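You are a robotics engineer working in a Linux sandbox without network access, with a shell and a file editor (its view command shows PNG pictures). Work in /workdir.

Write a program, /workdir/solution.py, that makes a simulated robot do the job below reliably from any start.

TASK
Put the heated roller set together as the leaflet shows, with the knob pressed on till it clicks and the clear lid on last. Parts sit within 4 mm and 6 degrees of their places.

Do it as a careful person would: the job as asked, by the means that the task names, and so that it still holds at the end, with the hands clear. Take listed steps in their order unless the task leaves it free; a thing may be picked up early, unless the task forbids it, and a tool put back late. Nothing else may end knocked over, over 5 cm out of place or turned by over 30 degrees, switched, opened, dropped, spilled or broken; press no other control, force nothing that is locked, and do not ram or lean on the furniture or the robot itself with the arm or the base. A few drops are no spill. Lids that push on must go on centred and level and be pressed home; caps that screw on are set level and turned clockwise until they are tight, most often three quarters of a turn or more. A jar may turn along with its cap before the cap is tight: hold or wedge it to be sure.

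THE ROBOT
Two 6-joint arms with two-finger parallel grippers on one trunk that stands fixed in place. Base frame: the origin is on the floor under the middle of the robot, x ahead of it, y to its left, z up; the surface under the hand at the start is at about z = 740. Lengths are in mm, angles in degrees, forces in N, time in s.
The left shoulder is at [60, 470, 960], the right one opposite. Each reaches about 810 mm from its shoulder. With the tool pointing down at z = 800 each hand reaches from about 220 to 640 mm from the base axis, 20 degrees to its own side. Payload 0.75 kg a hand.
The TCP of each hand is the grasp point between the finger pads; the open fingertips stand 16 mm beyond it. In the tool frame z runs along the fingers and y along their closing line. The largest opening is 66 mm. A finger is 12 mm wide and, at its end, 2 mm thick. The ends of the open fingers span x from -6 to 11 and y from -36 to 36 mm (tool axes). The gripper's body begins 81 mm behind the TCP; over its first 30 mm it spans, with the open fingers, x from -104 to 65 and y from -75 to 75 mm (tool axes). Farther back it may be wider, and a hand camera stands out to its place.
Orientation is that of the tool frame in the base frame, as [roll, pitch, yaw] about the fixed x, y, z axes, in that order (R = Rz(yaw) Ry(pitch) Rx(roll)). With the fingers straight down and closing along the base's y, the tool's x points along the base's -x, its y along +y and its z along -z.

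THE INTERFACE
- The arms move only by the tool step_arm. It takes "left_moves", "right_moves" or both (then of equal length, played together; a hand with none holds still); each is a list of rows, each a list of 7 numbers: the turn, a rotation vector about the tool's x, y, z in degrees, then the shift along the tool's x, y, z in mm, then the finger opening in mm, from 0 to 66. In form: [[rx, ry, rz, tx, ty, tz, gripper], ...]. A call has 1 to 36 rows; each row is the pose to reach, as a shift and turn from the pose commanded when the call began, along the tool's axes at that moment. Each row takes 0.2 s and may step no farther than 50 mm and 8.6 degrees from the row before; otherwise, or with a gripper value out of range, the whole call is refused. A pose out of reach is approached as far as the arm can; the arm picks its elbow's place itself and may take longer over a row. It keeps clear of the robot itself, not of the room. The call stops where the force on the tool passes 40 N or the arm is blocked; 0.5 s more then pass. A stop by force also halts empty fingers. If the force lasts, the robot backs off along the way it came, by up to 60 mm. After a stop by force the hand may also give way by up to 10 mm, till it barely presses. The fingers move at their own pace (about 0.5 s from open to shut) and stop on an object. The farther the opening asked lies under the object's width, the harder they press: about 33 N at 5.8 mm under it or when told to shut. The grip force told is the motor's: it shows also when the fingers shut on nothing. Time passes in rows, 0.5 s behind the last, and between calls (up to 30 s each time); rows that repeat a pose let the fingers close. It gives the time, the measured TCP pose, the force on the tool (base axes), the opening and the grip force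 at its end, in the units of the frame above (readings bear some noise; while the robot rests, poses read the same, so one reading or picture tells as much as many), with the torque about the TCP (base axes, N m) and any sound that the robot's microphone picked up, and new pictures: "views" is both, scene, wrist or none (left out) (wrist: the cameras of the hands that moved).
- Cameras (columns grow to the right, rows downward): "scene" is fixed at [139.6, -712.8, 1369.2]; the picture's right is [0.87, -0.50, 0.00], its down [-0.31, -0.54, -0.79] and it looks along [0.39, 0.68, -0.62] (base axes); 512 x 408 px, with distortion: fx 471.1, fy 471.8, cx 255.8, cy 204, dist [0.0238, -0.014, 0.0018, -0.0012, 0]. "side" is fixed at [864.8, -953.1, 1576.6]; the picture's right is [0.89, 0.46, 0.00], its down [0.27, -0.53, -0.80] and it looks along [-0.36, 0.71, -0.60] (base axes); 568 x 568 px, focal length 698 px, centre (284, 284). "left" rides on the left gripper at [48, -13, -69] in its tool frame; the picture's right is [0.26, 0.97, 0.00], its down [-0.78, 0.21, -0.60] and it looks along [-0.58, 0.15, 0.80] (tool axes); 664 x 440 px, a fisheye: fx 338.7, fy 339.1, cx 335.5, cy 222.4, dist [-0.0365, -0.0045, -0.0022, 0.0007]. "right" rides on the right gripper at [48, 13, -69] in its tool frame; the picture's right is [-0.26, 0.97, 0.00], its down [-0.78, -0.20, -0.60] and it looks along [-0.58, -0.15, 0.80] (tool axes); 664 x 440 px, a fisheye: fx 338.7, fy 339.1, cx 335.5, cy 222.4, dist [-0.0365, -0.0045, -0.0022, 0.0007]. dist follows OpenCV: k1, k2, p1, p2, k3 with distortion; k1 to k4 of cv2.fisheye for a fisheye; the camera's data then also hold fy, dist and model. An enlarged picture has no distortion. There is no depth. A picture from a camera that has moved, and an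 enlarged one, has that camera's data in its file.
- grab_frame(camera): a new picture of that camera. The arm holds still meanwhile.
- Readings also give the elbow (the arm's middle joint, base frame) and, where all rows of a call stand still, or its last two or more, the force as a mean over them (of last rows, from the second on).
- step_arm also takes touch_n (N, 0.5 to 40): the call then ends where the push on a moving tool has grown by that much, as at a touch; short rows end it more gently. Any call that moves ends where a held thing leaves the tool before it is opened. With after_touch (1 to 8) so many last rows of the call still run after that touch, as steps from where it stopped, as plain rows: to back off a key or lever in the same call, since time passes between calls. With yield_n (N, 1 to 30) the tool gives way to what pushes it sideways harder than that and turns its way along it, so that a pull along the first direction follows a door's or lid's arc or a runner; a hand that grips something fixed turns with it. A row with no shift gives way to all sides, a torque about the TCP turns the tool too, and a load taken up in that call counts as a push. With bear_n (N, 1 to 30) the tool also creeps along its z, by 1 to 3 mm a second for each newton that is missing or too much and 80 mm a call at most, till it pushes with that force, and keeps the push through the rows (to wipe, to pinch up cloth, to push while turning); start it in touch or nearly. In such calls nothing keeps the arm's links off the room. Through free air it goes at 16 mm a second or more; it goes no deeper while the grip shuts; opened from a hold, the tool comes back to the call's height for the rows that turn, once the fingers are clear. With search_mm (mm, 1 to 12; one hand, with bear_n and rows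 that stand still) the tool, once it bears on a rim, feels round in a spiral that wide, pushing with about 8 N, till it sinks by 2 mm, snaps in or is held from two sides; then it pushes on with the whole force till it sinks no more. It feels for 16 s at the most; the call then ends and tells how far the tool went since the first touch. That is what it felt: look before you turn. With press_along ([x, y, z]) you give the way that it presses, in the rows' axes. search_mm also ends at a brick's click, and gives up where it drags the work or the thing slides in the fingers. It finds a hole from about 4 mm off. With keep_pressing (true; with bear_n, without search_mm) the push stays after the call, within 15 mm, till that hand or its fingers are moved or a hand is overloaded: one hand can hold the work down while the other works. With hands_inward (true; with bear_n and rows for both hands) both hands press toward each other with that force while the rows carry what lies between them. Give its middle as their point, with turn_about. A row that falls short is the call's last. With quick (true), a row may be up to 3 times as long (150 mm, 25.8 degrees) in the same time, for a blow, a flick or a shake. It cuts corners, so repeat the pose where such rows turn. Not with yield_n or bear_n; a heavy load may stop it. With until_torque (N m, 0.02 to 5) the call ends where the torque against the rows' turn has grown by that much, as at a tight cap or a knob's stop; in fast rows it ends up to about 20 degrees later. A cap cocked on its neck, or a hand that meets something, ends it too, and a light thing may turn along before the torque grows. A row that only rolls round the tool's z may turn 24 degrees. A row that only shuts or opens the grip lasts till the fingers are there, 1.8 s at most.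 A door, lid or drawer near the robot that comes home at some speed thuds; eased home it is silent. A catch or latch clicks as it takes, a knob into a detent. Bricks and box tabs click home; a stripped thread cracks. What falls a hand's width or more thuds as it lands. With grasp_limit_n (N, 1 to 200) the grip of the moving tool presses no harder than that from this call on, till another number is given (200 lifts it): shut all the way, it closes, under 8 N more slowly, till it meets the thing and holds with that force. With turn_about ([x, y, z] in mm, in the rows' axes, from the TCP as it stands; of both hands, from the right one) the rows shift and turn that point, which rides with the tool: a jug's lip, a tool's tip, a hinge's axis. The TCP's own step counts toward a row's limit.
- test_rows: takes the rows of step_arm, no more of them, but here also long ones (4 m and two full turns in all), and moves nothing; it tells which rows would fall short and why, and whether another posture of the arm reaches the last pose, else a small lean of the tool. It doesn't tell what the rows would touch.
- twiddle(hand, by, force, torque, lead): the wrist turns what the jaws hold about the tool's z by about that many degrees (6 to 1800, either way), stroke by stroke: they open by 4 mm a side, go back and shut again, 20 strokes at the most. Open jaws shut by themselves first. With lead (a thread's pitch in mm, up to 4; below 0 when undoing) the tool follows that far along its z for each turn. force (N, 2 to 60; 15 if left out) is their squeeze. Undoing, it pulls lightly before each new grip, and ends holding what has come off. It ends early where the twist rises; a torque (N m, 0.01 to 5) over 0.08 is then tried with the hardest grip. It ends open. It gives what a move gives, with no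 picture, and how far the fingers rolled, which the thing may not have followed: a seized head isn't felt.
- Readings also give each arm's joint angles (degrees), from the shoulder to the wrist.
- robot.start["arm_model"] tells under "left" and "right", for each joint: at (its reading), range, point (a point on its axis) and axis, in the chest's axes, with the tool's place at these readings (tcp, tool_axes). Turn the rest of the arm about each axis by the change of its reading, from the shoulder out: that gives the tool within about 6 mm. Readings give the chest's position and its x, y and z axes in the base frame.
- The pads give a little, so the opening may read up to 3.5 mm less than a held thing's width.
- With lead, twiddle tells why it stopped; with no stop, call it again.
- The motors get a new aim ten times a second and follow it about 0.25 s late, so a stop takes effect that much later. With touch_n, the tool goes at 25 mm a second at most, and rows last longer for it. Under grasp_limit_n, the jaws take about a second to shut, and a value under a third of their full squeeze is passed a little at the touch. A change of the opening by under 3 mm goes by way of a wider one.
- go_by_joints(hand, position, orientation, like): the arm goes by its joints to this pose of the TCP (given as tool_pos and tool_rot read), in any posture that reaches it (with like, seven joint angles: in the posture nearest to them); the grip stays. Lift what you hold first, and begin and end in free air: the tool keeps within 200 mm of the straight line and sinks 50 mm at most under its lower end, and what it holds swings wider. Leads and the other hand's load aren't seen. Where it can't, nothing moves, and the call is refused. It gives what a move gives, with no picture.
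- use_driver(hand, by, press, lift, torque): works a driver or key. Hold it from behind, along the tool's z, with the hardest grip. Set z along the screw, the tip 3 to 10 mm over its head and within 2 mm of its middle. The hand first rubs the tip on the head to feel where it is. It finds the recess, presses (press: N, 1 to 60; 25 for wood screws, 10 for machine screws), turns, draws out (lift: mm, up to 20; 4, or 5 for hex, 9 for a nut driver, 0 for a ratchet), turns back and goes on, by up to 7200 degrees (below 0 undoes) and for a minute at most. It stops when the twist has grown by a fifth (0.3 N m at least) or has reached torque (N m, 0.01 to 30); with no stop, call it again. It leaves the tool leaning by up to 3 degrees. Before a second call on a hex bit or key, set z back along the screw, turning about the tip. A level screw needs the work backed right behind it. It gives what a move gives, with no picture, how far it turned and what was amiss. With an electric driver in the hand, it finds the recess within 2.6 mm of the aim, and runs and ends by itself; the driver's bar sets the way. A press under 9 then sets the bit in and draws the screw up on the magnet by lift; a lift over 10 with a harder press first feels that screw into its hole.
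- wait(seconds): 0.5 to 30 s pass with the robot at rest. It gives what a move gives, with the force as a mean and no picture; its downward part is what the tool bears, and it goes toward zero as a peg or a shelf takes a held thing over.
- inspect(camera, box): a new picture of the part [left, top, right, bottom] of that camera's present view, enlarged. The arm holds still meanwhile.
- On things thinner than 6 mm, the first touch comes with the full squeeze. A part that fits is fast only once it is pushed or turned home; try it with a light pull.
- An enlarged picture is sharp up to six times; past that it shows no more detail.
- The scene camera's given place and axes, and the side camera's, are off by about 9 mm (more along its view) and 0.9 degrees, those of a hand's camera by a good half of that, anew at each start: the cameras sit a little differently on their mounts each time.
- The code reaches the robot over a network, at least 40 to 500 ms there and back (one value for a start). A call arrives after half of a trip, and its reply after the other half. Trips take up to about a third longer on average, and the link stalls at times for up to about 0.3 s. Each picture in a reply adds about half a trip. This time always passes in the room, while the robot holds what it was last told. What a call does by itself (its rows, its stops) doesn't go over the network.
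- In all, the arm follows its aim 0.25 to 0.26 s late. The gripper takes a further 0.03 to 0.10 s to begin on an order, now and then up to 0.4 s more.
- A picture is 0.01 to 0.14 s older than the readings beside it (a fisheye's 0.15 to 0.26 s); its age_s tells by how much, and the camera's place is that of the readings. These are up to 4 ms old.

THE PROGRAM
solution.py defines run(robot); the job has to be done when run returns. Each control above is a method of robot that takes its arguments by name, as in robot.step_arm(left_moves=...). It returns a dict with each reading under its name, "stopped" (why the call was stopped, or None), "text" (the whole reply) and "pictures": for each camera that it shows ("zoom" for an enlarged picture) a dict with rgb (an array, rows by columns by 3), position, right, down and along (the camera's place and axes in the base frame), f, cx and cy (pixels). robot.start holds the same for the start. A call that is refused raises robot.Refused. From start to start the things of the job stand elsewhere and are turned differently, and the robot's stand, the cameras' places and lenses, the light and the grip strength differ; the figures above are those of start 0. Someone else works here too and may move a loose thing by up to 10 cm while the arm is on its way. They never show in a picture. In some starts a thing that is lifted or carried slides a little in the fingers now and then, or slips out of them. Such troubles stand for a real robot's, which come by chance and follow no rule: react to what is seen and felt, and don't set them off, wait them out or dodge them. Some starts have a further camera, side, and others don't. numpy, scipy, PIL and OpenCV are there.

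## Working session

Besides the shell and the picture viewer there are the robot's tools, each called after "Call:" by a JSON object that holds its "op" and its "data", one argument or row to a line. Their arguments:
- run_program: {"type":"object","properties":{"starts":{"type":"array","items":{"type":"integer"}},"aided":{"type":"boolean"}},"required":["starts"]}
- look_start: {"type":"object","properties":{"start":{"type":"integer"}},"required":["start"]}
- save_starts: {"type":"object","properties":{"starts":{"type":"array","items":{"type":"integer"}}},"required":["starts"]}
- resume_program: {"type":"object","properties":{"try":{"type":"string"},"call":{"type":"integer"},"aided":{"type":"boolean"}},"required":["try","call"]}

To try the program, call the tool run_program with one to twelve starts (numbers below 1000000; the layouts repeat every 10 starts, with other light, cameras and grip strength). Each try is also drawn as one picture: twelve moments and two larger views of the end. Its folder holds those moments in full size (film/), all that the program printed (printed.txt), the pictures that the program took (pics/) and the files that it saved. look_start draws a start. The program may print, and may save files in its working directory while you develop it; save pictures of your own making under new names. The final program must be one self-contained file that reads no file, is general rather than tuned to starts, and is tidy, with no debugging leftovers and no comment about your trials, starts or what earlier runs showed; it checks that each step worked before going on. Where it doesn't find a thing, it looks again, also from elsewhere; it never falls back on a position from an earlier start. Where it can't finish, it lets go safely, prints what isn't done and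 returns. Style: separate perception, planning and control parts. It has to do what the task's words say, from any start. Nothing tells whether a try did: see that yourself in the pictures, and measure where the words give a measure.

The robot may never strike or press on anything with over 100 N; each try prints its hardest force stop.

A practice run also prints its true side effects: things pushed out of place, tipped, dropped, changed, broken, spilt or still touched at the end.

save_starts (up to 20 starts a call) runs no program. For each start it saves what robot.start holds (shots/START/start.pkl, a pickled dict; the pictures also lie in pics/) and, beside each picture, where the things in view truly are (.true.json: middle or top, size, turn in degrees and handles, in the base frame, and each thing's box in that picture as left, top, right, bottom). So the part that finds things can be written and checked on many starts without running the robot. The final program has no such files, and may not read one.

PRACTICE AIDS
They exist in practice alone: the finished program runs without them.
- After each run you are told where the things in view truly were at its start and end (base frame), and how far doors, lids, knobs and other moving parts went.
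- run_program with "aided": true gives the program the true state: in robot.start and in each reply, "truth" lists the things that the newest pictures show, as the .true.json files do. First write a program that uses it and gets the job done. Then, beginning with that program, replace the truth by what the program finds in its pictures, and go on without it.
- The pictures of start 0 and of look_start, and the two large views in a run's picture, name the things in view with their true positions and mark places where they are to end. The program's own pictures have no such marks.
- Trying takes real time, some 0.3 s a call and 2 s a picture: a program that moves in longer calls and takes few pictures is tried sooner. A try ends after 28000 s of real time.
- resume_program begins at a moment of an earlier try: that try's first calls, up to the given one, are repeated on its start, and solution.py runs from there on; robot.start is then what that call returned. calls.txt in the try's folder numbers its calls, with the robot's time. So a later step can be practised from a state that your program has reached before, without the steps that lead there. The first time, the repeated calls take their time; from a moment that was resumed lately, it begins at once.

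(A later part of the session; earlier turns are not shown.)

Call:
{"op": "run_program", "data": {
  "starts": [55,65,75,85,54,56]
}}

```text
start 55: the program ran to its end; ended at 1161 s after 620 calls; force stops 0; side effects: none; picture: runs/029_start55/film.png
truly, at the start (base frame, mm): large hair roller middle [699.0, -237.0, 779.0], turned -14.0 degrees; large hair roller middle [352.0, -172.0, 771.0], turned 122.0 degrees; large hair roller middle [522.0, -439.0, 771.0], turned 4.0 degrees; large hair roller middle [417.0, -91.0, 779.0], turned -52.0 degrees; medium hair roller middle [403.0, -399.0, 771.0], turned 134.0 degrees; medium hair roller middle [667.0, -161.0, 779.0], turned 52.0 degrees; medium hair roller middle [561.0, -253.0, 779.0], turned 142.0 degrees; small hair roller middle [539.0, -157.0, 779.0], turned 131.0 degrees; small hair roller middle [479.0, -369.0, 779.0], turned -59.0 degrees; small hair roller middle [424.0, 110.0, 779.0], turned 123.0 degrees; clip rack middle [387.0, 172.0, 761.0], turned -96.0 degrees; claw clip middle [443.0, 343.0, 767.0], turned 93.0 degrees; claw clip middle [356.0, 280.0, 749.0], turned -107.0 degrees; claw clip middle [354.0, 395.0, 749.0], turned -90.0 degrees; claw clip middle [392.0, -34.0, 767.0], turned -108.0 degrees; clear heater lid middle [627.0, 309.0, 800.0], turned 100.0 degrees
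truly, at the end (base frame, mm): large hair roller middle [670.0, 105.0, 824.0], turned 104.0 degrees; large hair roller middle [670.0, 47.0, 824.0], turned -177.0 degrees; large hair roller middle [670.0, -69.0, 824.0], turned -70.0 degrees; large hair roller middle [670.0, -12.0, 824.0], turned -111.0 degrees; medium hair roller middle [617.0, 2.0, 824.0], turned 75.0 degrees; medium hair roller middle [618.0, 108.0, 824.0], turned 157.0 degrees; medium hair roller middle [616.0, 55.0, 824.0], turned -142.0 degrees; small hair roller middle [567.0, 107.0, 824.0], turned 161.0 degrees; small hair roller middle [568.0, 55.0, 824.0], turned -132.0 degrees; small hair roller middle [567.0, 1.0, 824.0], turned -147.0 degrees; clip rack middle [595.0, -62.0, 806.0], turned 91.0 degrees; claw clip middle [607.0, -62.0, 818.0], turned -89.0 degrees; claw clip middle [562.0, -62.0, 818.0], turned 90.0 degrees; claw clip middle [584.0, -62.0, 818.0], turned 91.0 degrees; claw clip middle [628.0, -62.0, 818.0], turned -89.0 degrees; clear heater lid middle [619.0, 19.0, 836.0], turned 90.0 degrees
setbacks 0 jams 0 [620 p154] The set is put together. [620 p154] real 1246 s

start 65: the program ran to its end; ended at 1183 s after 605 calls; force stops 0; side effects: none; picture: runs/029_start65/film.png
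truly, at the start (base frame, mm): large hair roller middle [699.0, -237.0, 779.0], turned -14.0 degrees; large hair roller middle [352.0, -172.0, 771.0], turned 122.0 degrees; large hair roller middle [522.0, -439.0, 771.0], turned 4.0 degrees; large hair roller middle [417.0, -91.0, 779.0], turned -52.0 degrees; medium hair roller middle [403.0, -399.0, 771.0], turned 134.0 degrees; medium hair roller middle [667.0, -161.0, 779.0], turned 52.0 degrees; medium hair roller middle [561.0, -253.0, 779.0], turned 142.0 degrees; small hair roller middle [539.0, -157.0, 779.0], turned 131.0 degrees; small hair roller middle [479.0, -369.0, 779.0], turned -59.0 degrees; small hair roller middle [424.0, 110.0, 779.0], turned 123.0 degrees; clip rack middle [387.0, 172.0, 761.0], turned -96.0 degrees; claw clip middle [443.0, 343.0, 767.0], turned 93.0 degrees; claw clip middle [356.0, 280.0, 749.0], turned -107.0 degrees; claw clip middle [354.0, 395.0, 749.0], turned -90.0 degrees; claw clip middle [392.0, -34.0, 767.0], turned -108.0 degrees; clear heater lid middle [627.0, 309.0, 800.0], turned 100.0 degrees
truly, at the end (base frame, mm): large hair roller middle [671.0, 105.0, 824.0], turned 105.0 degrees; large hair roller middle [669.0, 48.0, 824.0], turned 168.0 degrees; large hair roller middle [670.0, -69.0, 824.0], turned -69.0 degrees; large hair roller middle [670.0, -12.0, 824.0], turned -111.0 degrees; medium hair roller middle [618.0, 54.0, 824.0], turned 166.0 degrees; medium hair roller middle [617.0, 108.0, 824.0], turned 158.0 degrees; medium hair roller middle [618.0, 2.0, 824.0], turned 82.0 degrees; small hair roller middle [568.0, 55.0, 824.0], turned 56.0 degrees; small hair roller middle [567.0, 107.0, 824.0], turned -28.0 degrees; small hair roller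 middle [567.0, 1.0, 824.0], turned -148.0 degrees; clip rack middle [596.0, -62.0, 806.0], turned 90.0 degrees; claw clip middle [607.0, -63.0, 818.0], turned -90.0 degrees; claw clip middle [563.0, -61.0, 818.0], turned 90.0 degrees; claw clip middle [586.0, -61.0, 818.0], turned 90.0 degrees; claw clip middle [630.0, -61.0, 818.0], turned -90.0 degrees; clear heater lid middle [620.0, 19.0, 836.0], turned 90.0 degrees
setbacks 0 jams 0 [605 p148] The set is put together. [605 p148] real 1248 s

start 75: the program ran to its end; ended at 1326 s after 644 calls; force stops 0; side effects: none; picture: runs/029_start75/film.png
truly, at the start (base frame, mm): large hair roller middle [699.0, -237.0, 779.0], turned -14.0 degrees; large hair roller middle [352.0, -172.0, 771.0], turned 122.0 degrees; large hair roller middle [522.0, -439.0, 771.0], turned 4.0 degrees; large hair roller middle [417.0, -91.0, 779.0], turned -52.0 degrees; medium hair roller middle [403.0, -399.0, 771.0], turned 134.0 degrees; medium hair roller middle [667.0, -161.0, 779.0], turned 52.0 degrees; medium hair roller middle [561.0, -253.0, 779.0], turned 142.0 degrees; small hair roller middle [539.0, -157.0, 779.0], turned 131.0 degrees; small hair roller middle [479.0, -369.0, 779.0], turned -59.0 degrees; small hair roller middle [424.0, 110.0, 779.0], turned 123.0 degrees; clip rack middle [387.0, 172.0, 761.0], turned -96.0 degrees; claw clip middle [443.0, 343.0, 767.0], turned 93.0 degrees; claw clip middle [355.0, 280.0, 749.0], turned -107.0 degrees; claw clip middle [354.0, 395.0, 749.0], turned -90.0 degrees; claw clip middle [392.0, -34.0, 767.0], turned -108.0 degrees; clear heater lid middle [627.0, 309.0, 800.0], turned 100.0 degrees
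truly, at the end (base frame, mm): large hair roller middle [669.0, 106.0, 824.0], turned 32.0 degrees; large hair roller middle [670.0, 47.0, 824.0], turned -177.0 degrees; large hair roller middle [670.0, -69.0, 824.0], turned -70.0 degrees; large hair roller middle [670.0, -10.0, 824.0], turned -126.0 degrees; medium hair roller middle [618.0, 56.0, 824.0], turned 166.0 degrees; medium hair roller middle [617.0, 108.0, 824.0], turned 162.0 degrees; medium hair roller middle [617.0, 2.0, 824.0], turned 94.0 degrees; small hair roller middle [568.0, 108.0, 824.0], turned 172.0 degrees; small hair roller middle [567.0, 55.0, 824.0], turned -133.0 degrees; small hair roller middle [568.0, 3.0, 824.0], turned -147.0 degrees; clip rack middle [595.0, -61.0, 806.0], turned 90.0 degrees; claw clip middle [606.0, -61.0, 818.0], turned 90.0 degrees; claw clip middle [584.0, -60.0, 818.0], turned 91.0 degrees; claw clip middle [562.0, -61.0, 818.0], turned 90.0 degrees; claw clip middle [629.0, -61.0, 818.0], turned -90.0 degrees; clear heater lid middle [621.0, 19.0, 836.0], turned 90.0 degrees
setbacks 1 jams 0 [644 p187] The set is put together. [644 p187] real 1351 s

start 85: the program ran to its end; ended at 2427 s after 1187 calls; force stops 0; side effects: none; picture: runs/029_start85/film.png
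truly, at the start (base frame, mm): large hair roller middle [699.0, -237.0, 779.0], turned -14.0 degrees; large hair roller middle [352.0, -172.0, 771.0], turned 122.0 degrees; large hair roller middle [522.0, -439.0, 771.0], turned 4.0 degrees; large hair roller middle [417.0, -91.0, 779.0], turned -52.0 degrees; medium hair roller middle [403.0, -399.0, 771.0], turned 134.0 degrees; medium hair roller middle [667.0, -161.0, 779.0], turned 52.0 degrees; medium hair roller middle [561.0, -253.0, 779.0], turned 142.0 degrees; small hair roller middle [539.0, -157.0, 779.0], turned 131.0 degrees; small hair roller middle [479.0, -369.0, 779.0], turned -59.0 degrees; small hair roller middle [424.0, 110.0, 779.0], turned 123.0 degrees; clip rack middle [387.0, 172.0, 761.0], turned -96.0 degrees; claw clip middle [443.0, 343.0, 767.0], turned 93.0 degrees; claw clip middle [355.0, 280.0, 749.0], turned -107.0 degrees; claw clip middle [354.0, 395.0, 749.0], turned -90.0 degrees; claw clip middle [392.0, -34.0, 767.0], turned -108.0 degrees; clear heater lid middle [627.0, 309.0, 800.0], turned 100.0 degrees
truly, at the end (base frame, mm): large hair roller middle [671.0, 106.0, 824.0], turned 104.0 degrees; large hair roller middle [671.0, 47.0, 824.0], turned 163.0 degrees; large hair roller middle [672.0, -68.0, 824.0], turned -69.0 degrees; large hair roller middle [671.0, -11.0, 824.0], turned -95.0 degrees; medium hair roller middle [617.0, 55.0, 824.0], turned -179.0 degrees; medium hair roller middle [617.0, 109.0, 824.0], turned 98.0 degrees; medium hair roller middle [618.0, 2.0, 824.0], turned 97.0 degrees; small hair roller middle [568.0, 55.0, 824.0], turned 56.0 degrees; small hair roller middle [567.0, 108.0, 824.0], turned -28.0 degrees; small hair roller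 middle [568.0, 2.0, 824.0], turned -148.0 degrees; clip rack middle [597.0, -62.0, 806.0], turned -90.0 degrees; claw clip middle [608.0, -61.0, 818.0], turned 88.0 degrees; claw clip middle [564.0, -63.0, 818.0], turned -90.0 degrees; claw clip middle [586.0, -61.0, 818.0], turned 90.0 degrees; claw clip middle [631.0, -63.0, 818.0], turned -91.0 degrees; clear heater lid middle [620.0, 19.0, 836.0], turned 90.0 degrees
setbacks 5 jams 20 [1187 p307] The set is put together. [1187 p307] real 2652 s

start 54: the program ran to its end; ended at 1143 s after 574 calls; force stops 0; side effects: none; picture: runs/029_start54/film.png
truly, at the start (base frame, mm): large hair roller middle [596.0, -376.0, 771.0], turned 73.0 degrees; large hair roller middle [620.0, -170.0, 779.0], turned -82.0 degrees; large hair roller middle [596.0, -282.0, 779.0], turned 13.0 degrees; large hair roller middle [383.0, -361.0, 771.0], turned -160.0 degrees; medium hair roller middle [314.0, -73.0, 771.0], turned -45.0 degrees; medium hair roller middle [564.0, -172.0, 779.0], turned 4.0 degrees; medium hair roller middle [488.0, -192.0, 779.0], turned -22.0 degrees; small hair roller middle [436.0, -209.0, 779.0], turned 60.0 degrees; small hair roller middle [443.0, -102.0, 779.0], turned -149.0 degrees; small hair roller middle [596.0, -92.0, 779.0], turned -139.0 degrees; clip rack middle [392.0, 37.0, 761.0], turned -1.0 degrees; claw clip middle [352.0, 255.0, 767.0], turned -14.0 degrees; claw clip middle [305.0, 71.0, 749.0], turned -77.0 degrees; claw clip middle [312.0, -115.0, 749.0], turned -104.0 degrees; claw clip middle [307.0, 177.0, 749.0], turned 114.0 degrees; clear heater lid middle [571.0, 406.0, 799.0], turned 170.0 degrees
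truly, at the end (base frame, mm): large hair roller middle [619.0, 39.0, 824.0], turned 148.0 degrees; large hair roller middle [620.0, 155.0, 824.0], turned -6.0 degrees; large hair roller middle [619.0, -19.0, 824.0], turned 118.0 degrees; large hair roller middle [620.0, 97.0, 824.0], turned -100.0 degrees; medium hair roller middle [567.0, 52.0, 824.0], turned 30.0 degrees; medium hair roller middle [567.0, 158.0, 824.0], turned 34.0 degrees; medium hair roller middle [567.0, 104.0, 824.0], turned 8.0 degrees; small hair roller middle [517.0, 106.0, 824.0], turned 74.0 degrees; small hair roller middle [516.0, 52.0, 824.0], turned -123.0 degrees; small hair roller middle [517.0, 158.0, 824.0], turned -65.0 degrees; clip rack middle [546.0, -12.0, 806.0], turned -90.0 degrees; claw clip middle [556.0, -12.0, 818.0], turned -91.0 degrees; claw clip middle [511.0, -12.0, 818.0], turned 90.0 degrees; claw clip middle [578.0, -13.0, 818.0], turned 90.0 degrees; claw clip middle [534.0, -12.0, 818.0], turned -90.0 degrees; clear heater lid middle [569.0, 69.0, 836.0], turned -90.0 degrees
setbacks 0 jams 0 [574 p149] The set is put together. [574 p149] real 1200 s

start 56: the program ran to its end; ended at 1225 s after 556 calls; force stops 0; side effects: none; picture: runs/029_start56/film.png
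truly, at the start (base frame, mm): large hair roller middle [596.0, -99.0, 779.0], turned 159.0 degrees; large hair roller middle [466.0, -189.0, 779.0], turned 179.0 degrees; large hair roller middle [550.0, -351.0, 771.0], turned -153.0 degrees; large hair roller middle [634.0, -373.0, 758.0], turned 4.0 degrees; medium hair roller middle [483.0, -261.0, 779.0], turned 106.0 degrees; medium hair roller middle [501.0, -423.0, 771.0], turned -129.0 degrees; medium hair roller middle [639.0, -154.0, 779.0], turned 22.0 degrees; small hair roller middle [580.0, -214.0, 779.0], turned -84.0 degrees; small hair roller middle [391.0, -146.0, 779.0], turned 32.0 degrees; small hair roller middle [384.0, -67.0, 779.0], turned -165.0 degrees; clip rack middle [338.0, 11.0, 761.0], turned -124.0 degrees; claw clip middle [378.0, 174.0, 767.0], turned -14.0 degrees; claw clip middle [386.0, 257.0, 767.0], turned 22.0 degrees; claw clip middle [341.0, 96.0, 767.0], turned -145.0 degrees; claw clip middle [318.0, 155.0, 759.0], turned -1.0 degrees; clear heater lid middle [536.0, 386.0, 800.0], turned -75.0 degrees
truly, at the end (base frame, mm): large hair roller middle [619.0, 97.0, 824.0], turned -97.0 degrees; large hair roller middle [620.0, 40.0, 824.0], turned 175.0 degrees; large hair roller middle [620.0, -20.0, 824.0], turned -47.0 degrees; large hair roller middle [620.0, 155.0, 824.0], turned 50.0 degrees; medium hair roller middle [568.0, 105.0, 824.0], turned 150.0 degrees; medium hair roller middle [567.0, 52.0, 824.0], turned -144.0 degrees; medium hair roller middle [567.0, 158.0, 824.0], turned 128.0 degrees; small hair roller middle [518.0, 158.0, 824.0], turned -69.0 degrees; small hair roller middle [518.0, 105.0, 824.0], turned 76.0 degrees; small hair roller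 middle [517.0, 53.0, 824.0], turned -150.0 degrees; clip rack middle [546.0, -11.0, 806.0], turned 90.0 degrees; claw clip middle [513.0, -12.0, 818.0], turned 90.0 degrees; claw clip middle [536.0, -11.0, 818.0], turned 89.0 degrees; claw clip middle [581.0, -12.0, 818.0], turned 90.0 degrees; claw clip middle [558.0, -12.0, 818.0], turned -90.0 degrees; clear heater lid middle [569.0, 69.0, 836.0], turned 90.0 degrees
setbacks 0 jams 0 [556 p133] The set is put together. [556 p133] real 1240 s
```

```bash
cd /workdir && grep "SETBACK\|JAM\|aside" runs/029_start{55,65,75,85}/log.txt | cut -c10-130 | awk '/JAM/{printf "%s ", $NF; next}{print}'; n=$(grep -n "JAM" runs/029_start85/log.txt | head -1 | cut -d: -f1); sed -n "$((n-13)),$((n+24))p" runs/029_start85/log.txt | cut -c1-100 | sed 's/^\[[0-9]* //'
```

```text
start55/log.txt:[616 p153]   aside [ 1.5 -1.3 -2.2 -0.2  0.9 -0. ] 7 [24.7 65.6 38.3 74.7 58.7 77.6]
start65/log.txt:[601 p147]   aside [ 2.3 -1.4 -3.3  0.2  1.9 -0.3] 7 [24.7 67.4 34.1 72.6 60.  81.5]
start75/log.txt:[309 p93] SETBACK: 7 Stopped('stopped in row 5 (right hand): the held thing left the tool; the commanded 
start75/log.txt:[640 p186]   aside [ 1.8 -2.  -2.2  0.1  0.8 -0.6] 7 [25.  66.8 35.3 73.1 59.3 79.7]
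start85/log.txt:[82 p40] SETBACK: 2 Setback("the large roller at [457   5 779] isn't as it seemed")
7.1 7.2 7.4 7.0 7.0 start85/log.txt:[517 p139] SETBACK: 11 Setback('the clip sticks above its place')
7.3 7.2 7.4 7.6 7.1 start85/log.txt:[629 p165] SETBACK: 11 Setback('the clip sticks above its place')
9.5 9.7 34.7 10.0 9.9 9.6 9.9 9.7 start85/log.txt:[868 p215] SETBACK: 13 Setback('the clip sticks above its place')
10.0 start85/log.txt:[1013 p258] SETBACK: 14 Setback("the clip at [569 -54 818] doesn't sit in its place")
14.8 start85/log.txt:[1183 p306]   aside [ 3.1 -1.  -0.7  0.4  0.9 -0.1] 6 [24.5 68.3 32.4 72.2 60.3 83.1]
p132]   left again [4.3 2.8 4.6] 0.76
p132] plan 11 clip at [393 -28 768] 1.0 direct
p133] pick clip at [393 -28 768] right lean 57 [-0.5  0.8 -0.1  0.8  1.1 -0.4] 0.92
p133]   width 17.6 [ 0.7  0.5  1.   0.1 -0.1 -0.2]
p134]   hold [-0.5  0.4  1.1  0.3 -0.2 -0.2] 0.79 w 17.6
p135]   hold [ 0.3  0.  -0.6  0.7 -1.4 -0.6] 0.83 w 17.6
p135]   heater [ 0.8 -0.5 -0.1  0.  -0.   0.1]
p135]   over [ 0.2 -0.2  0.2 -0.1  0.   0. ] 48.0
p135]   at 14 [ 0.2  0.1 12.3 -0.3  0.1  0.2]
p135]   at 0 [ 2.2  0.7  6.9 -0.1 -0.6  0.3]
p135]   WIGGLE [ 2.   1.   6.9  0.1 -0.7  0.1]
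p135]   WIGGLE [ 2.6  2.5  7.1  0.4 -0.6  0.1]
p135]   WIGGLE [ 2.4  2.7  7.1  0.2 -0.8  0.2]
p135]   JAM 7.1
p136]   hold [-0.  -0.  -0.2  0.2 -0.5 -0.1] 0.79 w 17.6
p136]   heater [ 0.6  0.  -0.2  0.1  0.   0. ]
p136]   over [-0.5  0.4  0.7 -0.   0.2 -0. ] 47.0
p136]   at 14 [ 0.1 -0.  16.4  0.2 -0.3 -0. ]
p136]   at 0 [ 0.9  0.8  7.3  0.1 -0.4  0.2]
p136]   WIGGLE [ 2.   2.   7.4  0.3 -0.5  0.1]
p136]   WIGGLE [ 2.1  2.2  7.3  0.3 -0.8  0.2]
p136]   WIGGLE [ 1.8  2.3  7.2  0.2 -0.6  0.3]
p136]   JAM 7.2
p137]   hold [-0.3 -0.9 -0.4  1.2  0.6 -1.7] 0.85 w 17.6
p137]   heater [ 0.6 -0.3 -0.1  0.  -0.   0.1]
p137]   over [ 0.  -0.6 -0.7 -0.1  0.1 -0.3] 49.0
p137]   at 14 [-0.1 -1.3 13.2 -0.2  0.1 -0.3]
p137]   at 0 [ 1.6  0.5  7.1 -0.  -0.4  0.1]
p137]   WIGGLE [ 2.4  1.8  7.3  0.4 -0.7  0. ]
p137]   WIGGLE [ 1.2  2.2  7.4  0.4 -0.4  0.1]
p137]   WIGGLE [ 2.2  1.3  7.4  0.2 -0.5  0.1]
p137]   JAM 7.4
p138]   hold [ 0.  -0.   0.2  0.2  0.3 -0.2] 0.81 w 17.6
p138]   heater [ 1.  -0.3 -0.1  0.  -0.   0.1]
p138]   over [ 0.9 -0.5  0.1  0.  -0.1 -0. ] 50.0
p138]   at 14 [ 0.4 -0.  12.5  0.1 -0.   0. ]
p138]   at 0 [ 2.   0.4  7.2  0.2 -0.5 -0.1]
p138]   WIGGLE [ 2.3  1.   6.9  0.1 -0.6  0.1]
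```

```bash
cd /workdir; ls; ls src dev; wc -l src/*; ls runs | tail -20
```

```text
build.py
dev
pics
runs
shots
solution.py
src
start0
dev:
__pycache__
am0.py
am1.py
am2.py
am3.py
ba0.pkl
ba0.py
ba1.pkl
ba1.py
c1.py
c2.py
cal0.pkl
cal1.pkl
cam.py
d1.py
d2.py
data.py
dbg.py
dbgdrop.py
drop.py
e.py
ed.py
eq.py
f1.pkl
f1.py
f1.txt
f2.py
f3.py
f4.py
f5.py
fa.txt
final_v1.py
g1.py
g2.py
g3.py
g4.py
h1.py
h2.py
k1.py
k2.py
k3.py
k4.py
k5.py
kin.py
l1.py
l2.py
lib0.py
lib1.py
m.png
m2.png
meas.py
mont.py
p1.py
pl1.py
pl2.py
plot.py
r1.py
r2.py
rk.py
s1.py
s2.py
s3.py
sa.txt
sb.txt
sol.py
sol_old.py
src_before_tidy
st.py
st2.py
stat.py
t1.py
t2.py
t3.py
tint.py
tmp.py
top.py
tr.py
tr2.py
tr3.py
tr4.py
tr5.py
tri.py
v1.py
w1.py
w2.py
x1.py
x2.py
x3.py
x4.py
x5.py

src:
00_head.py
10_geometry.py
20_robot.py
30_things.py
40_vision.py
50_scene.py
60_planning.py
70_control.py
80_job.py
   16 src/00_head.py
  214 src/10_geometry.py
  114 src/20_robot.py
  158 src/30_things.py
  215 src/40_vision.py
  400 src/50_scene.py
  220 src/60_planning.py
  173 src/70_control.py
  421 src/80_job.py
 1931 total
025_start42
025_start43
026_start44
026_start45
026_start46
026_start47
026_start48
026_start49
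026_start50
026_start51
026_start52
026_start53
027_start45
028_start45
029_start54
029_start55
029_start56
029_start65
029_start75
029_start85
```

```bash
cd /workdir; cat src/80_job*
```

```text
# ======================================================================================
# The job
# ======================================================================================

class Setback(Exception):
    """A step didn't go as planned; the job goes on from what is seen afterwards."""


TROUBLES = (Setback, Stopped, ValueError)  # a fit can fail with the last where a picture shows too little


class Job:
    """Decides what to do next from what is known of the bench, does it and checks it."""

    TRIES, PATIENCE = 5, 20  # setbacks for one place, and in all

    def __init__(self, robot):
        self.arms = [Arm(robot, side) for side in SIDE_SIGN]
        self.models = [arm.model for arm in self.arms]
        self.bench = Bench(pose((500, 0, TABLE_HEIGHT - TABLE_LEVEL)))
        self.out, self.held, self.in_hand, self.taken_from = set(self.arms), None, None, None
        self.setbacks, self.trouble, self.allowances = collections.Counter(), None, np.zeros((len(PLACES), 3))
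        self.surveys, self.lost_at = 0, self.bench.heater

    # Getting about

    def relief(self):
        return Relief(self.bench.pieces(without=[self.held]))

    def travel(self, arm, q, opening=None):
        """Takes an arm over all things to these joint angles, with the other arm out of the way."""
        for other in self.out - {arm}:
            self.park(other)
        self.out.add(arm)
        self.swing(arm, q, opening)

    def swing(self, arm, q, opening=None):
        points = hand_points(arm.side, arm.width)
        if opening is not None:
            points = np.r_[points, hand_points(arm.side, opening)]
        if self.held:
            points = np.r_[points, apply(self.in_hand, self.held.kind.shape.edge)]
        path = plan_path(arm.model, arm.joints, q, points, self.relief())
        first_half = np.arange(len(path)) < len(path) // 2
        arm.follow(path, None if opening is None else np.where(first_half, arm.opening, opening))

    def park(self, arm):
        self.swing(arm, inverse(arm.side, pose((280, 420 * SIDE_SIGN[arm.side], 1050), hand_turn(0))))
        self.out.discard(arm)

    # Looking

    def view(self, arm, q):
        self.travel(arm, q, FULL_OPENING)
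        return arm.look()

    def survey(self, arm):
        return [self.view(arm, q) for q in survey_views(arm.model, self.bench, self.surveys)]

    def get_bearings(self):
        """Finds the heater, measures both arms against it and finds the leaflet and the parts."""
        bench, sightings, pictures = self.bench, [], []

        def sight(arm, q, shift, turn):
            pictures.append(self.view(arm, q))
            T = find_heater(pictures[-1], bench.heater, shift, turn)
            if T is not None:
                sightings.append((arm.side, arm.joints, inv(pictures[-1].pose) @ T))
                guess = bench.heater if sightings[1:] else T
                bench.frame = bench.heater = calibrate(sightings, dict(zip(SIDE_SIGN, self.models)), guess)
            return T is not None

        for arm in self.arms:
            arm.regain(arm.joints)
        if not any(sight(arm, q, 280, 45) for arm in self.arms for q in lookouts(arm.side)):
            raise Setback("the heater isn't to be seen")
        for arm in self.arms:
            if sum(sight(arm, q, 50, 6) for q in calibration_views(arm.model, bench.heater, 10)) < 5:
                raise Setback("the %s hand's camera sees too little of the heater" % arm.side)
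            pictures += self.survey(arm)
        for picture in pictures:
            picture.place()
        overview = Overview(pictures, bench)
        bench.leaflet, bench.parts = overview.leaflet(), []
        find_parts(overview, bench)

    def heater_views(self, arm, radius):
        """Pictures from three sides of what lies within the radius of the deck's middle."""
        middle = apply(self.bench.heater, 30 * EZ)
        return [self.view(arm, q) for q in close_views(arm.model, arm.joints, middle, radius, self.relief(), 3)]

    def take_stock(self):
        """Looks over the whole bench, from other places than before, and finds the heater and the loose parts anew."""
        self.surveys += 1
        bench, former, pictures = self.bench, self.bench.loose(), []
        for arm in sorted(self.arms, key=lambda arm: arm not in self.out):
            pictures += self.heater_views(arm, 200) + self.survey(arm)
        views = [picture.behind(bench.parts) for picture in best_views(pictures, bench.heater[:3, 3], 100, 3)]
        sightings = itertools.chain((refit_heater(picture, bench.heater) for picture in views),
                                    (find_heater(picture, bench.heater, 120, 30) for picture in views))
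        bench.move_heater(next((T for T in sightings if T is not None), bench.heater))
        bench.parts = bench.placed()
        find_parts(Overview(pictures, bench), bench, former, self.lost_at)
        print('stock', '; '.join('%s t%.0f %.2f' % (p, angle(p.pose[:3, 2], EZ), p.share) for p in bench.loose()), bench.open_places())  #D

    def close_ups(self, part, count):
        """Enlarged pictures of a part from different sides, by the arm that sees it best."""
        arm = min(self.arms, key=lambda arm: norm(part.middle - shoulder(arm.side)) - 100 * (arm in self.out))
        pictures = []
        for q in close_views(arm.model, arm.joints, part.middle, part.kind.radius, self.relief(), count):
            picture = self.view(arm, q)
            pictures.append(picture if part.kind is LID else arm.zoom(picture, part.middle, part.kind.radius + 20))
        return [picture.behind(self.bench.others(part)) for picture in pictures]

    def examine(self, part):
        """Makes sure of how a loose part lies."""
        pictures, part.examined = self.close_ups(part, 3), True
        if pictures:
            T, part.share = closer_pose(part, pictures, self.bench)
            print('examined', part, offset(part.pose, T), 't%.0f %.2f' % (angle(T[:3, 2], EZ), part.share))  #D
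            part.move_to(T)
        if part.share < 0.5:
            self.bench.doubted.append(part)
            raise Setback("the %s isn't as it seemed" % part)

    def local_shift(self, picture):
        """What takes places on the heater to where this picture has them; follows the heater if it has moved."""
        seen = refit_heater(picture.behind(self.bench.parts), self.bench.heater)
        if seen is None:
            print('  heater not seen')  #D
            return np.eye(4)
        off = offset(self.bench.heater, seen)
        print('  heater', off)  #D
        self.bench.move_heater(nudged(self.bench.heater, off * ramp(np.hypot(norm(off[:2]), 1.5 * off[5]), 0.5, 3)))
        return seen @ inv(self.bench.heater)

    def check_hold(self, arm):
        """Measures how the held part lies in the fingers; gives the picture."""
        kind, picture = self.held.kind, arm.look()
        if arm.empty:
            raise Setback("the %s has slipped out" % kind.name)
        T, share = pose_in_hand(kind, self.in_hand, picture)
        print("  hold", offset(self.in_hand, T), "%.2f w %.1f" % (share, arm.width))  #D
        if share > 0.4:
            self.in_hand = T
        self.held.move_to(arm.tool @ self.in_hand)
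        return picture

    def check_place(self, picture, part, place):
        """Whether a part sits in its place: by this picture or, where that leaves a doubt, by closer ones."""
        shift, expected = self.local_shift(picture), part.pose
        T, share = refit(part.kind, shift @ expected, [picture.behind(self.bench.others(part))], IN_PLACE)
        part.move_to(inv(shift) @ T)
        print("  left", part.kind.misfit(part.pose, self.bench.pose_of(place)), "%.2f" % share)  #D
        if share < 0.6 or not self.bench.sits(part, place):
            part.move_to(expected)
            T, share = refit(part.kind, expected, self.close_ups(part, 3), IN_PLACE)
            part.move_to(T)
            print("  left again", part.kind.misfit(part.pose, self.bench.pose_of(place)), "%.2f" % share)  #D
        return share > 0.45 and self.bench.sits(part, place, SEEING_ERROR)

    def check_all(self):
        """Looks whether the rollers and the clips, and so the rack under them, are still in their places."""
        pictures = self.heater_views(min(self.arms, key=lambda arm: arm not in self.out), 130)
        for part in (part for part in self.bench.placed() if part.kind.colour in TINTS):
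            views = [picture.behind(self.bench.others(part)) for picture in pictures]
            seen = Part(part.kind, *refit(part.kind, part.pose, views, IN_PLACE))
            print("  all", part.place, part.kind.misfit(seen.pose, self.bench.pose_of(part.place)), "%.2f" % seen.share)  #D
            if seen.share < 0.45 or not self.bench.sits(seen, part.place):
                T, share = refit(part.kind, part.pose, self.close_ups(part, 3), IN_PLACE)
                part.move_to(T)
                print("  all again", part.kind.misfit(part.pose, self.bench.pose_of(part.place)), "%.2f" % share)  #D
                if share < 0.3 or share > 0.55 and not self.bench.sits(part, part.place, SEEING_ERROR):
                    part.place = None
        if self.bench.open_places()[1:]:
            raise Setback("a part has left its place")

    # Handling

    def pick(self, arm, part, tool):
        """Takes a part with the tool at this pose; doesn't if it lies otherwise than was planned for."""
        kind, before = part.kind, part.pose
        self.travel(arm, arm.model.joints(tool @ pose(-STAND_OFF * EZ)), kind.grip_width + PICK_ROOM)
        T, share = refit(kind, before, [arm.look().behind(self.bench.others(part))], (8, 8, 1.5, 4, 4, 12))
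        off = offset(before, T)
        print("pick", part, arm.side, "lean %.0f" % angle(tool[:3, 2], -EZ), off, "%.2f" % share)  #D
        if share < 0.55 and not (part.examined and share > 0.35):
            if part.examined:
                raise Setback("the %s isn't there" % part)
            self.examine(part)
            return False
        part.move_to(T)
        if norm(off[:3]) > 5 or norm(off[3:]) > 10:
            return False
        tool = T @ inv(before) @ tool
        arm.glide(tool @ pose(-22 * EZ))
        arm.settle(tool @ pose(-22 * EZ), (1.5, 1.5, 1.5))
        arm.glide(tool, 8)
        arm.settle(tool, (1.0, 1.2, 1.5), tries=3)
        arm.set_opening(0)
        print("  width %.1f" % arm.width, offset(tool, arm.tool))  #D
        if abs(arm.width - kind.grip_width + 1) > 1.5 + kind.grip_width / 8:
            arm.set_opening(kind.grip_width + PICK_ROOM)
            arm.glide(tool @ pose(-STAND_OFF * EZ), free=False)
            raise Setback("the fingers missed the %s" % part)
        self.held, self.in_hand, self.taken_from = part, inv(arm.tool) @ T, T
        arm.glide(shifted(arm.tool, 30 * EZ), free=False)
        self.check_hold(arm)
        return True

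    def lower(self, arm, target, entries):
        """Lines the held part up over a pose and lowers it there; gives how far above it has stuck."""
        foot = self.held.kind.foot(target)
        frame, radii = self.in_hand @ inv(target) @ foot, [1.2, 2.2, 3.2] if any(entries) else []

        def tool_at(height):
            return shifted(foot, EZ * height) @ inv(frame)

        def height():
            return (arm.tool @ frame)[2, 3] - foot[2, 3]

        for entry in entries:
            arm.glide(tool_at(entry + 4), 8)
            arm.settle(shifted(foot, EZ * (entry + 4)), (0.7, 1.5, 0.8) if entry else (1.5, 2, 1.5), frame, tries=5)
            print("  over", offset(shifted(foot, EZ * (entry + 4)), arm.tool @ frame), arm.joints[2].round())  #D
        for aim, enough in ((entry - 7, entry - 3.5), (0, 2.0), (-3, 2.0)):
            if height() > enough > 0:
                arm.glide(tool_at(aim), 8, free=False)
                print("  at %.0f" % aim, offset(foot, arm.tool @ frame))  #D
                while radii and height() > max(enough, self.held.kind.slack - 2):
                    arm.wiggle(tool_at(height() - 7), radii.pop(0))
                    print("  WIGGLE", offset(foot, arm.tool @ frame))  #D
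                if height() > max(aim, 0) + 6:
                    break
        return height()

    def press_home(self, arm):
        """Pushes the held knob down, harder and harder, until it clicks."""
        for force in (6, 12, 16, 20, 24, 28):
            if not arm.clicked:
                arm.bear(self.in_hand, force)
                print("  press", force, offset(self.bench.pose_of(15), arm.tool @ self.in_hand)[:3], arm.force)  #D
        arm.bear(self.in_hand, 0)
        return arm.clicked

    def press_aside(self, arm, target):
        """Pushes the low rim of the lid, held at a slant, against the deck, so that the high one will drop clear."""
        way = -unit(target[:3, 2] * (1, 1, 0))
        path = arm.model.joints(shifted(arm.tool, np.outer(range(1, 8), way)))
        path = path[joint_room(path) > -1.5]
        if len(path):
            arm.follow(path, free=False)
        print("  aside", offset(target, arm.tool @ self.in_hand), len(path), arm.joints)  #D

    def let_go(self, arm):
        part, self.held, self.lost_at = self.held, None, self.held.pose
        arm.set_opening(max(part.kind.release_opening, arm.width + 6))
        arm.glide(shifted(arm.tool, 45 * EZ), 10, free=False)

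    def best_pose(self, arm, goals):
        """Of these goals for the held part and their twins, the pose that the arm reaches best, and its cost."""
        options = np.array([goal.pose for goal in goals])[:, None] @ self.held.kind.twins
        cost = hold_cost(arm.model, self.held.kind, options @ inv(self.in_hand), self.relief(), goals[0].on_ground)
        cost += np.array([[goal.cost] for goal in goals])
        return options.reshape(-1, 4, 4)[cost.argmin()], cost.min()

    def hover(self, arm, place):
        """Brings the held part over its place; gives the pose to lower it to, or None if the grip doesn't allow one."""
        for _ in range(4):
            target, cost = self.best_pose(arm, goals_in_place(self.bench, place))
            if not np.isfinite(cost):
                break
            before, relative = self.in_hand, inv(self.bench.pose_of(place)) @ target
            tool = shifted(target, EZ * self.held.kind.hover_height) @ inv(before)
            way = offset(arm.tool, tool)
            if norm(way[:2]) < 6 and norm(way[3:]) < 5:
                arm.glide(tool, 10, free=False)
            else:
                self.travel(arm, arm.model.joints(tool))
            shift = self.local_shift(self.check_hold(arm))
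            if norm(offset(before, self.in_hand) / (4, 4, 4, 6, 6, 6)) < 1:
                return shift @ self.bench.pose_of(place) @ relative
        return None

    def insert(self, arm, place):
        """Puts the held part into its place; doesn't if it is held in a way that won't do."""
        part, kind = self.held, self.held.kind
        for aside in np.r_[np.zeros((2, 3)), disc(1.8, 0, sides=3) @ rot(EZ, 60 * self.setbacks[place])]:
            target, arm.clicked = self.hover(arm, place), False
            if target is None:
                return False
            height = self.lower(arm, shifted(target, aside + self.allowances[place]), kind.entries)
            if height < kind.slack and (kind is not KNOB or self.press_home(arm)):
                if kind is LID and angle(target[:3, 2], EZ) > 1.5:
                    self.press_aside(arm, target)
                part.move_to(self.bench.pose_of(place))
                self.let_go(arm)
                if kind is not KNOB and not self.check_place(arm.look(), part, place):
                    miss = offset(self.bench.pose_of(place), part.pose)[:3] * (1, 1, 0)
                    if norm(miss) < 12:  # after a near miss, the next try aims a little to the other side
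                        self.allowances[place] -= 2 * unit(miss)
                    raise Setback("the %s doesn't sit in its place" % part)
                part.place = place
                return True
            print("  JAM %.1f" % height)  #D
            arm.glide(shifted(target, EZ * kind.hover_height) @ inv(self.in_hand), 10, free=False)
        raise Setback("the %s sticks above its place" % kind.name)

    def set_down(self, arm, planned=None):
        """Stands the held part on the mat: as planned if that can still be done, else wherever it can."""
        part, kind = self.held, self.held.kind
        target, cost = self.best_pose(arm, [planned]) if planned else (None, np.inf)
        for turns in (kind.uprights, kind.rests):
            if cost > AWKWARD:
                goals = goals_on_mat(self.bench, kind, self.relief(), turns, 12)
                target, cost = self.best_pose(arm, [Goal(self.taken_from, True, AWKWARD)] + goals)
        self.travel(arm, arm.model.joints(shifted(target, 15 * EZ) @ inv(self.in_hand)))
        self.check_hold(arm)
        self.lower(arm, target, [0])
        part.move_to(target)
        part.examined = False
        if target[2, 2] < 0.9:  # it may roll or tip, and so has to be seen again
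            part.share = 0.0
        self.let_go(arm)

    # The steps in their order

    def fill(self, place):
        """Gets a part into this place, moving it or its neighbours to better spots first where that is needed."""
        kind = PLACES[place][0]
        for _ in range(12):
            move = plan_next(self.models, self.bench, place)
            if move is None:
                raise Setback("no %s is to be seen" % kind.name)
            part, feasible = move.part, np.isfinite(move.cost)
            print('plan', place, part, '%.1f' % move.cost, feasible and ('via' if move.end.on_ground else 'direct'))  #D
            doubtful = part.kind is KNOB or part.share < 0.7 or part in self.bench.strays() or not feasible
            if doubtful and not part.examined:
                self.examine(part)
            elif not feasible:
                raise Setback("the %s can't be got at" % part)
            elif self.pick(arm := self.arms[move.arm], part, move.tool):
                if not move.end.on_ground and self.insert(arm, place):
                    return
                self.set_down(arm, move.end if move.end.on_ground else None)
        raise Setback("the %s won't go into its place" % kind.name)

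    def next_place(self):
        """The leaflet's next place; of those for one kind, the farthest first."""
        vacant = self.bench.open_places()
        kinds = [PLACES[place][0] for place in vacant]
        ready = [place for place, kind in zip(vacant, kinds) if self.setbacks[place] < self.TRIES
                 and not (kind is CLIP and RACK in kinds) and not (kind is LID and len(vacant) > 1)]
        ready = [place for place in ready if PLACES[place][0] is PLACES[ready[0]][0]]
        shoulders = np.array([shoulder(side) for side in SIDE_SIGN])
        return max(ready, key=lambda place: norm(self.bench.pose_of(place)[:3, 3] - shoulders).min(), default=None)

    def recover(self):
        """Frees the arms and the hands after a setback."""
        for arm in self.arms:
            if not arm.aim_known:
                arm.come_free()
        for arm in self.out if self.held else ():
            if arm.empty:
                self.bench.parts.remove(self.held)
                self.held, self.lost_at = None, arm.tool @ self.in_hand
            else:
                self.set_down(arm)

    def assemble(self):
        """Fills the places one by one; after a setback, or while parts are missing, it first takes stock."""
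        upset = any(self.bench.missing().values())
        while (place := self.next_place()) is not None and sum(self.setbacks.values()) < self.PATIENCE:
            try:
                if upset:
                    self.recover()
                    self.take_stock()
                    upset = False
                    continue
                if PLACES[place][0] is LID and not self.bench.strays():
                    self.check_all()
                self.fill(place)
            except TROUBLES as trouble:
                print("SETBACK:", place, repr(trouble))  #D
                self.setbacks[place] += 1
                self.trouble, upset = trouble, True

    def withdraw(self):
        """Puts down whatever is still held and takes both hands away from the bench."""
        self.recover()
        for arm in list(self.out):
            self.park(arm)

    def persist(self, step):
        """Does a step, anew after each setback; gives whether it got done."""
        for attempt in range(self.TRIES):
            try:
                if attempt:
                    self.recover()
                step()
                return True
            except TROUBLES as trouble:
                print("SETBACK:", step.__name__, repr(trouble))  #D
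                self.trouble = trouble
        return False

    def report(self):
        undone = collections.Counter(PLACES[place][0].name for place in self.bench.open_places())
        if not undone:
            return "The set is put together."
        parts = ", ".join("%d x %s" % (count, name) for name, count in undone.items())
        return "Not in place: %s. Last trouble: %s." % (parts, self.trouble)


def run(robot):
    job = Job(robot)
    if job.persist(job.get_bearings):
        job.assemble()
    if not job.persist(job.withdraw):
        print("The hands couldn't be taken away: %s." % job.trouble)
    print(job.report())
```

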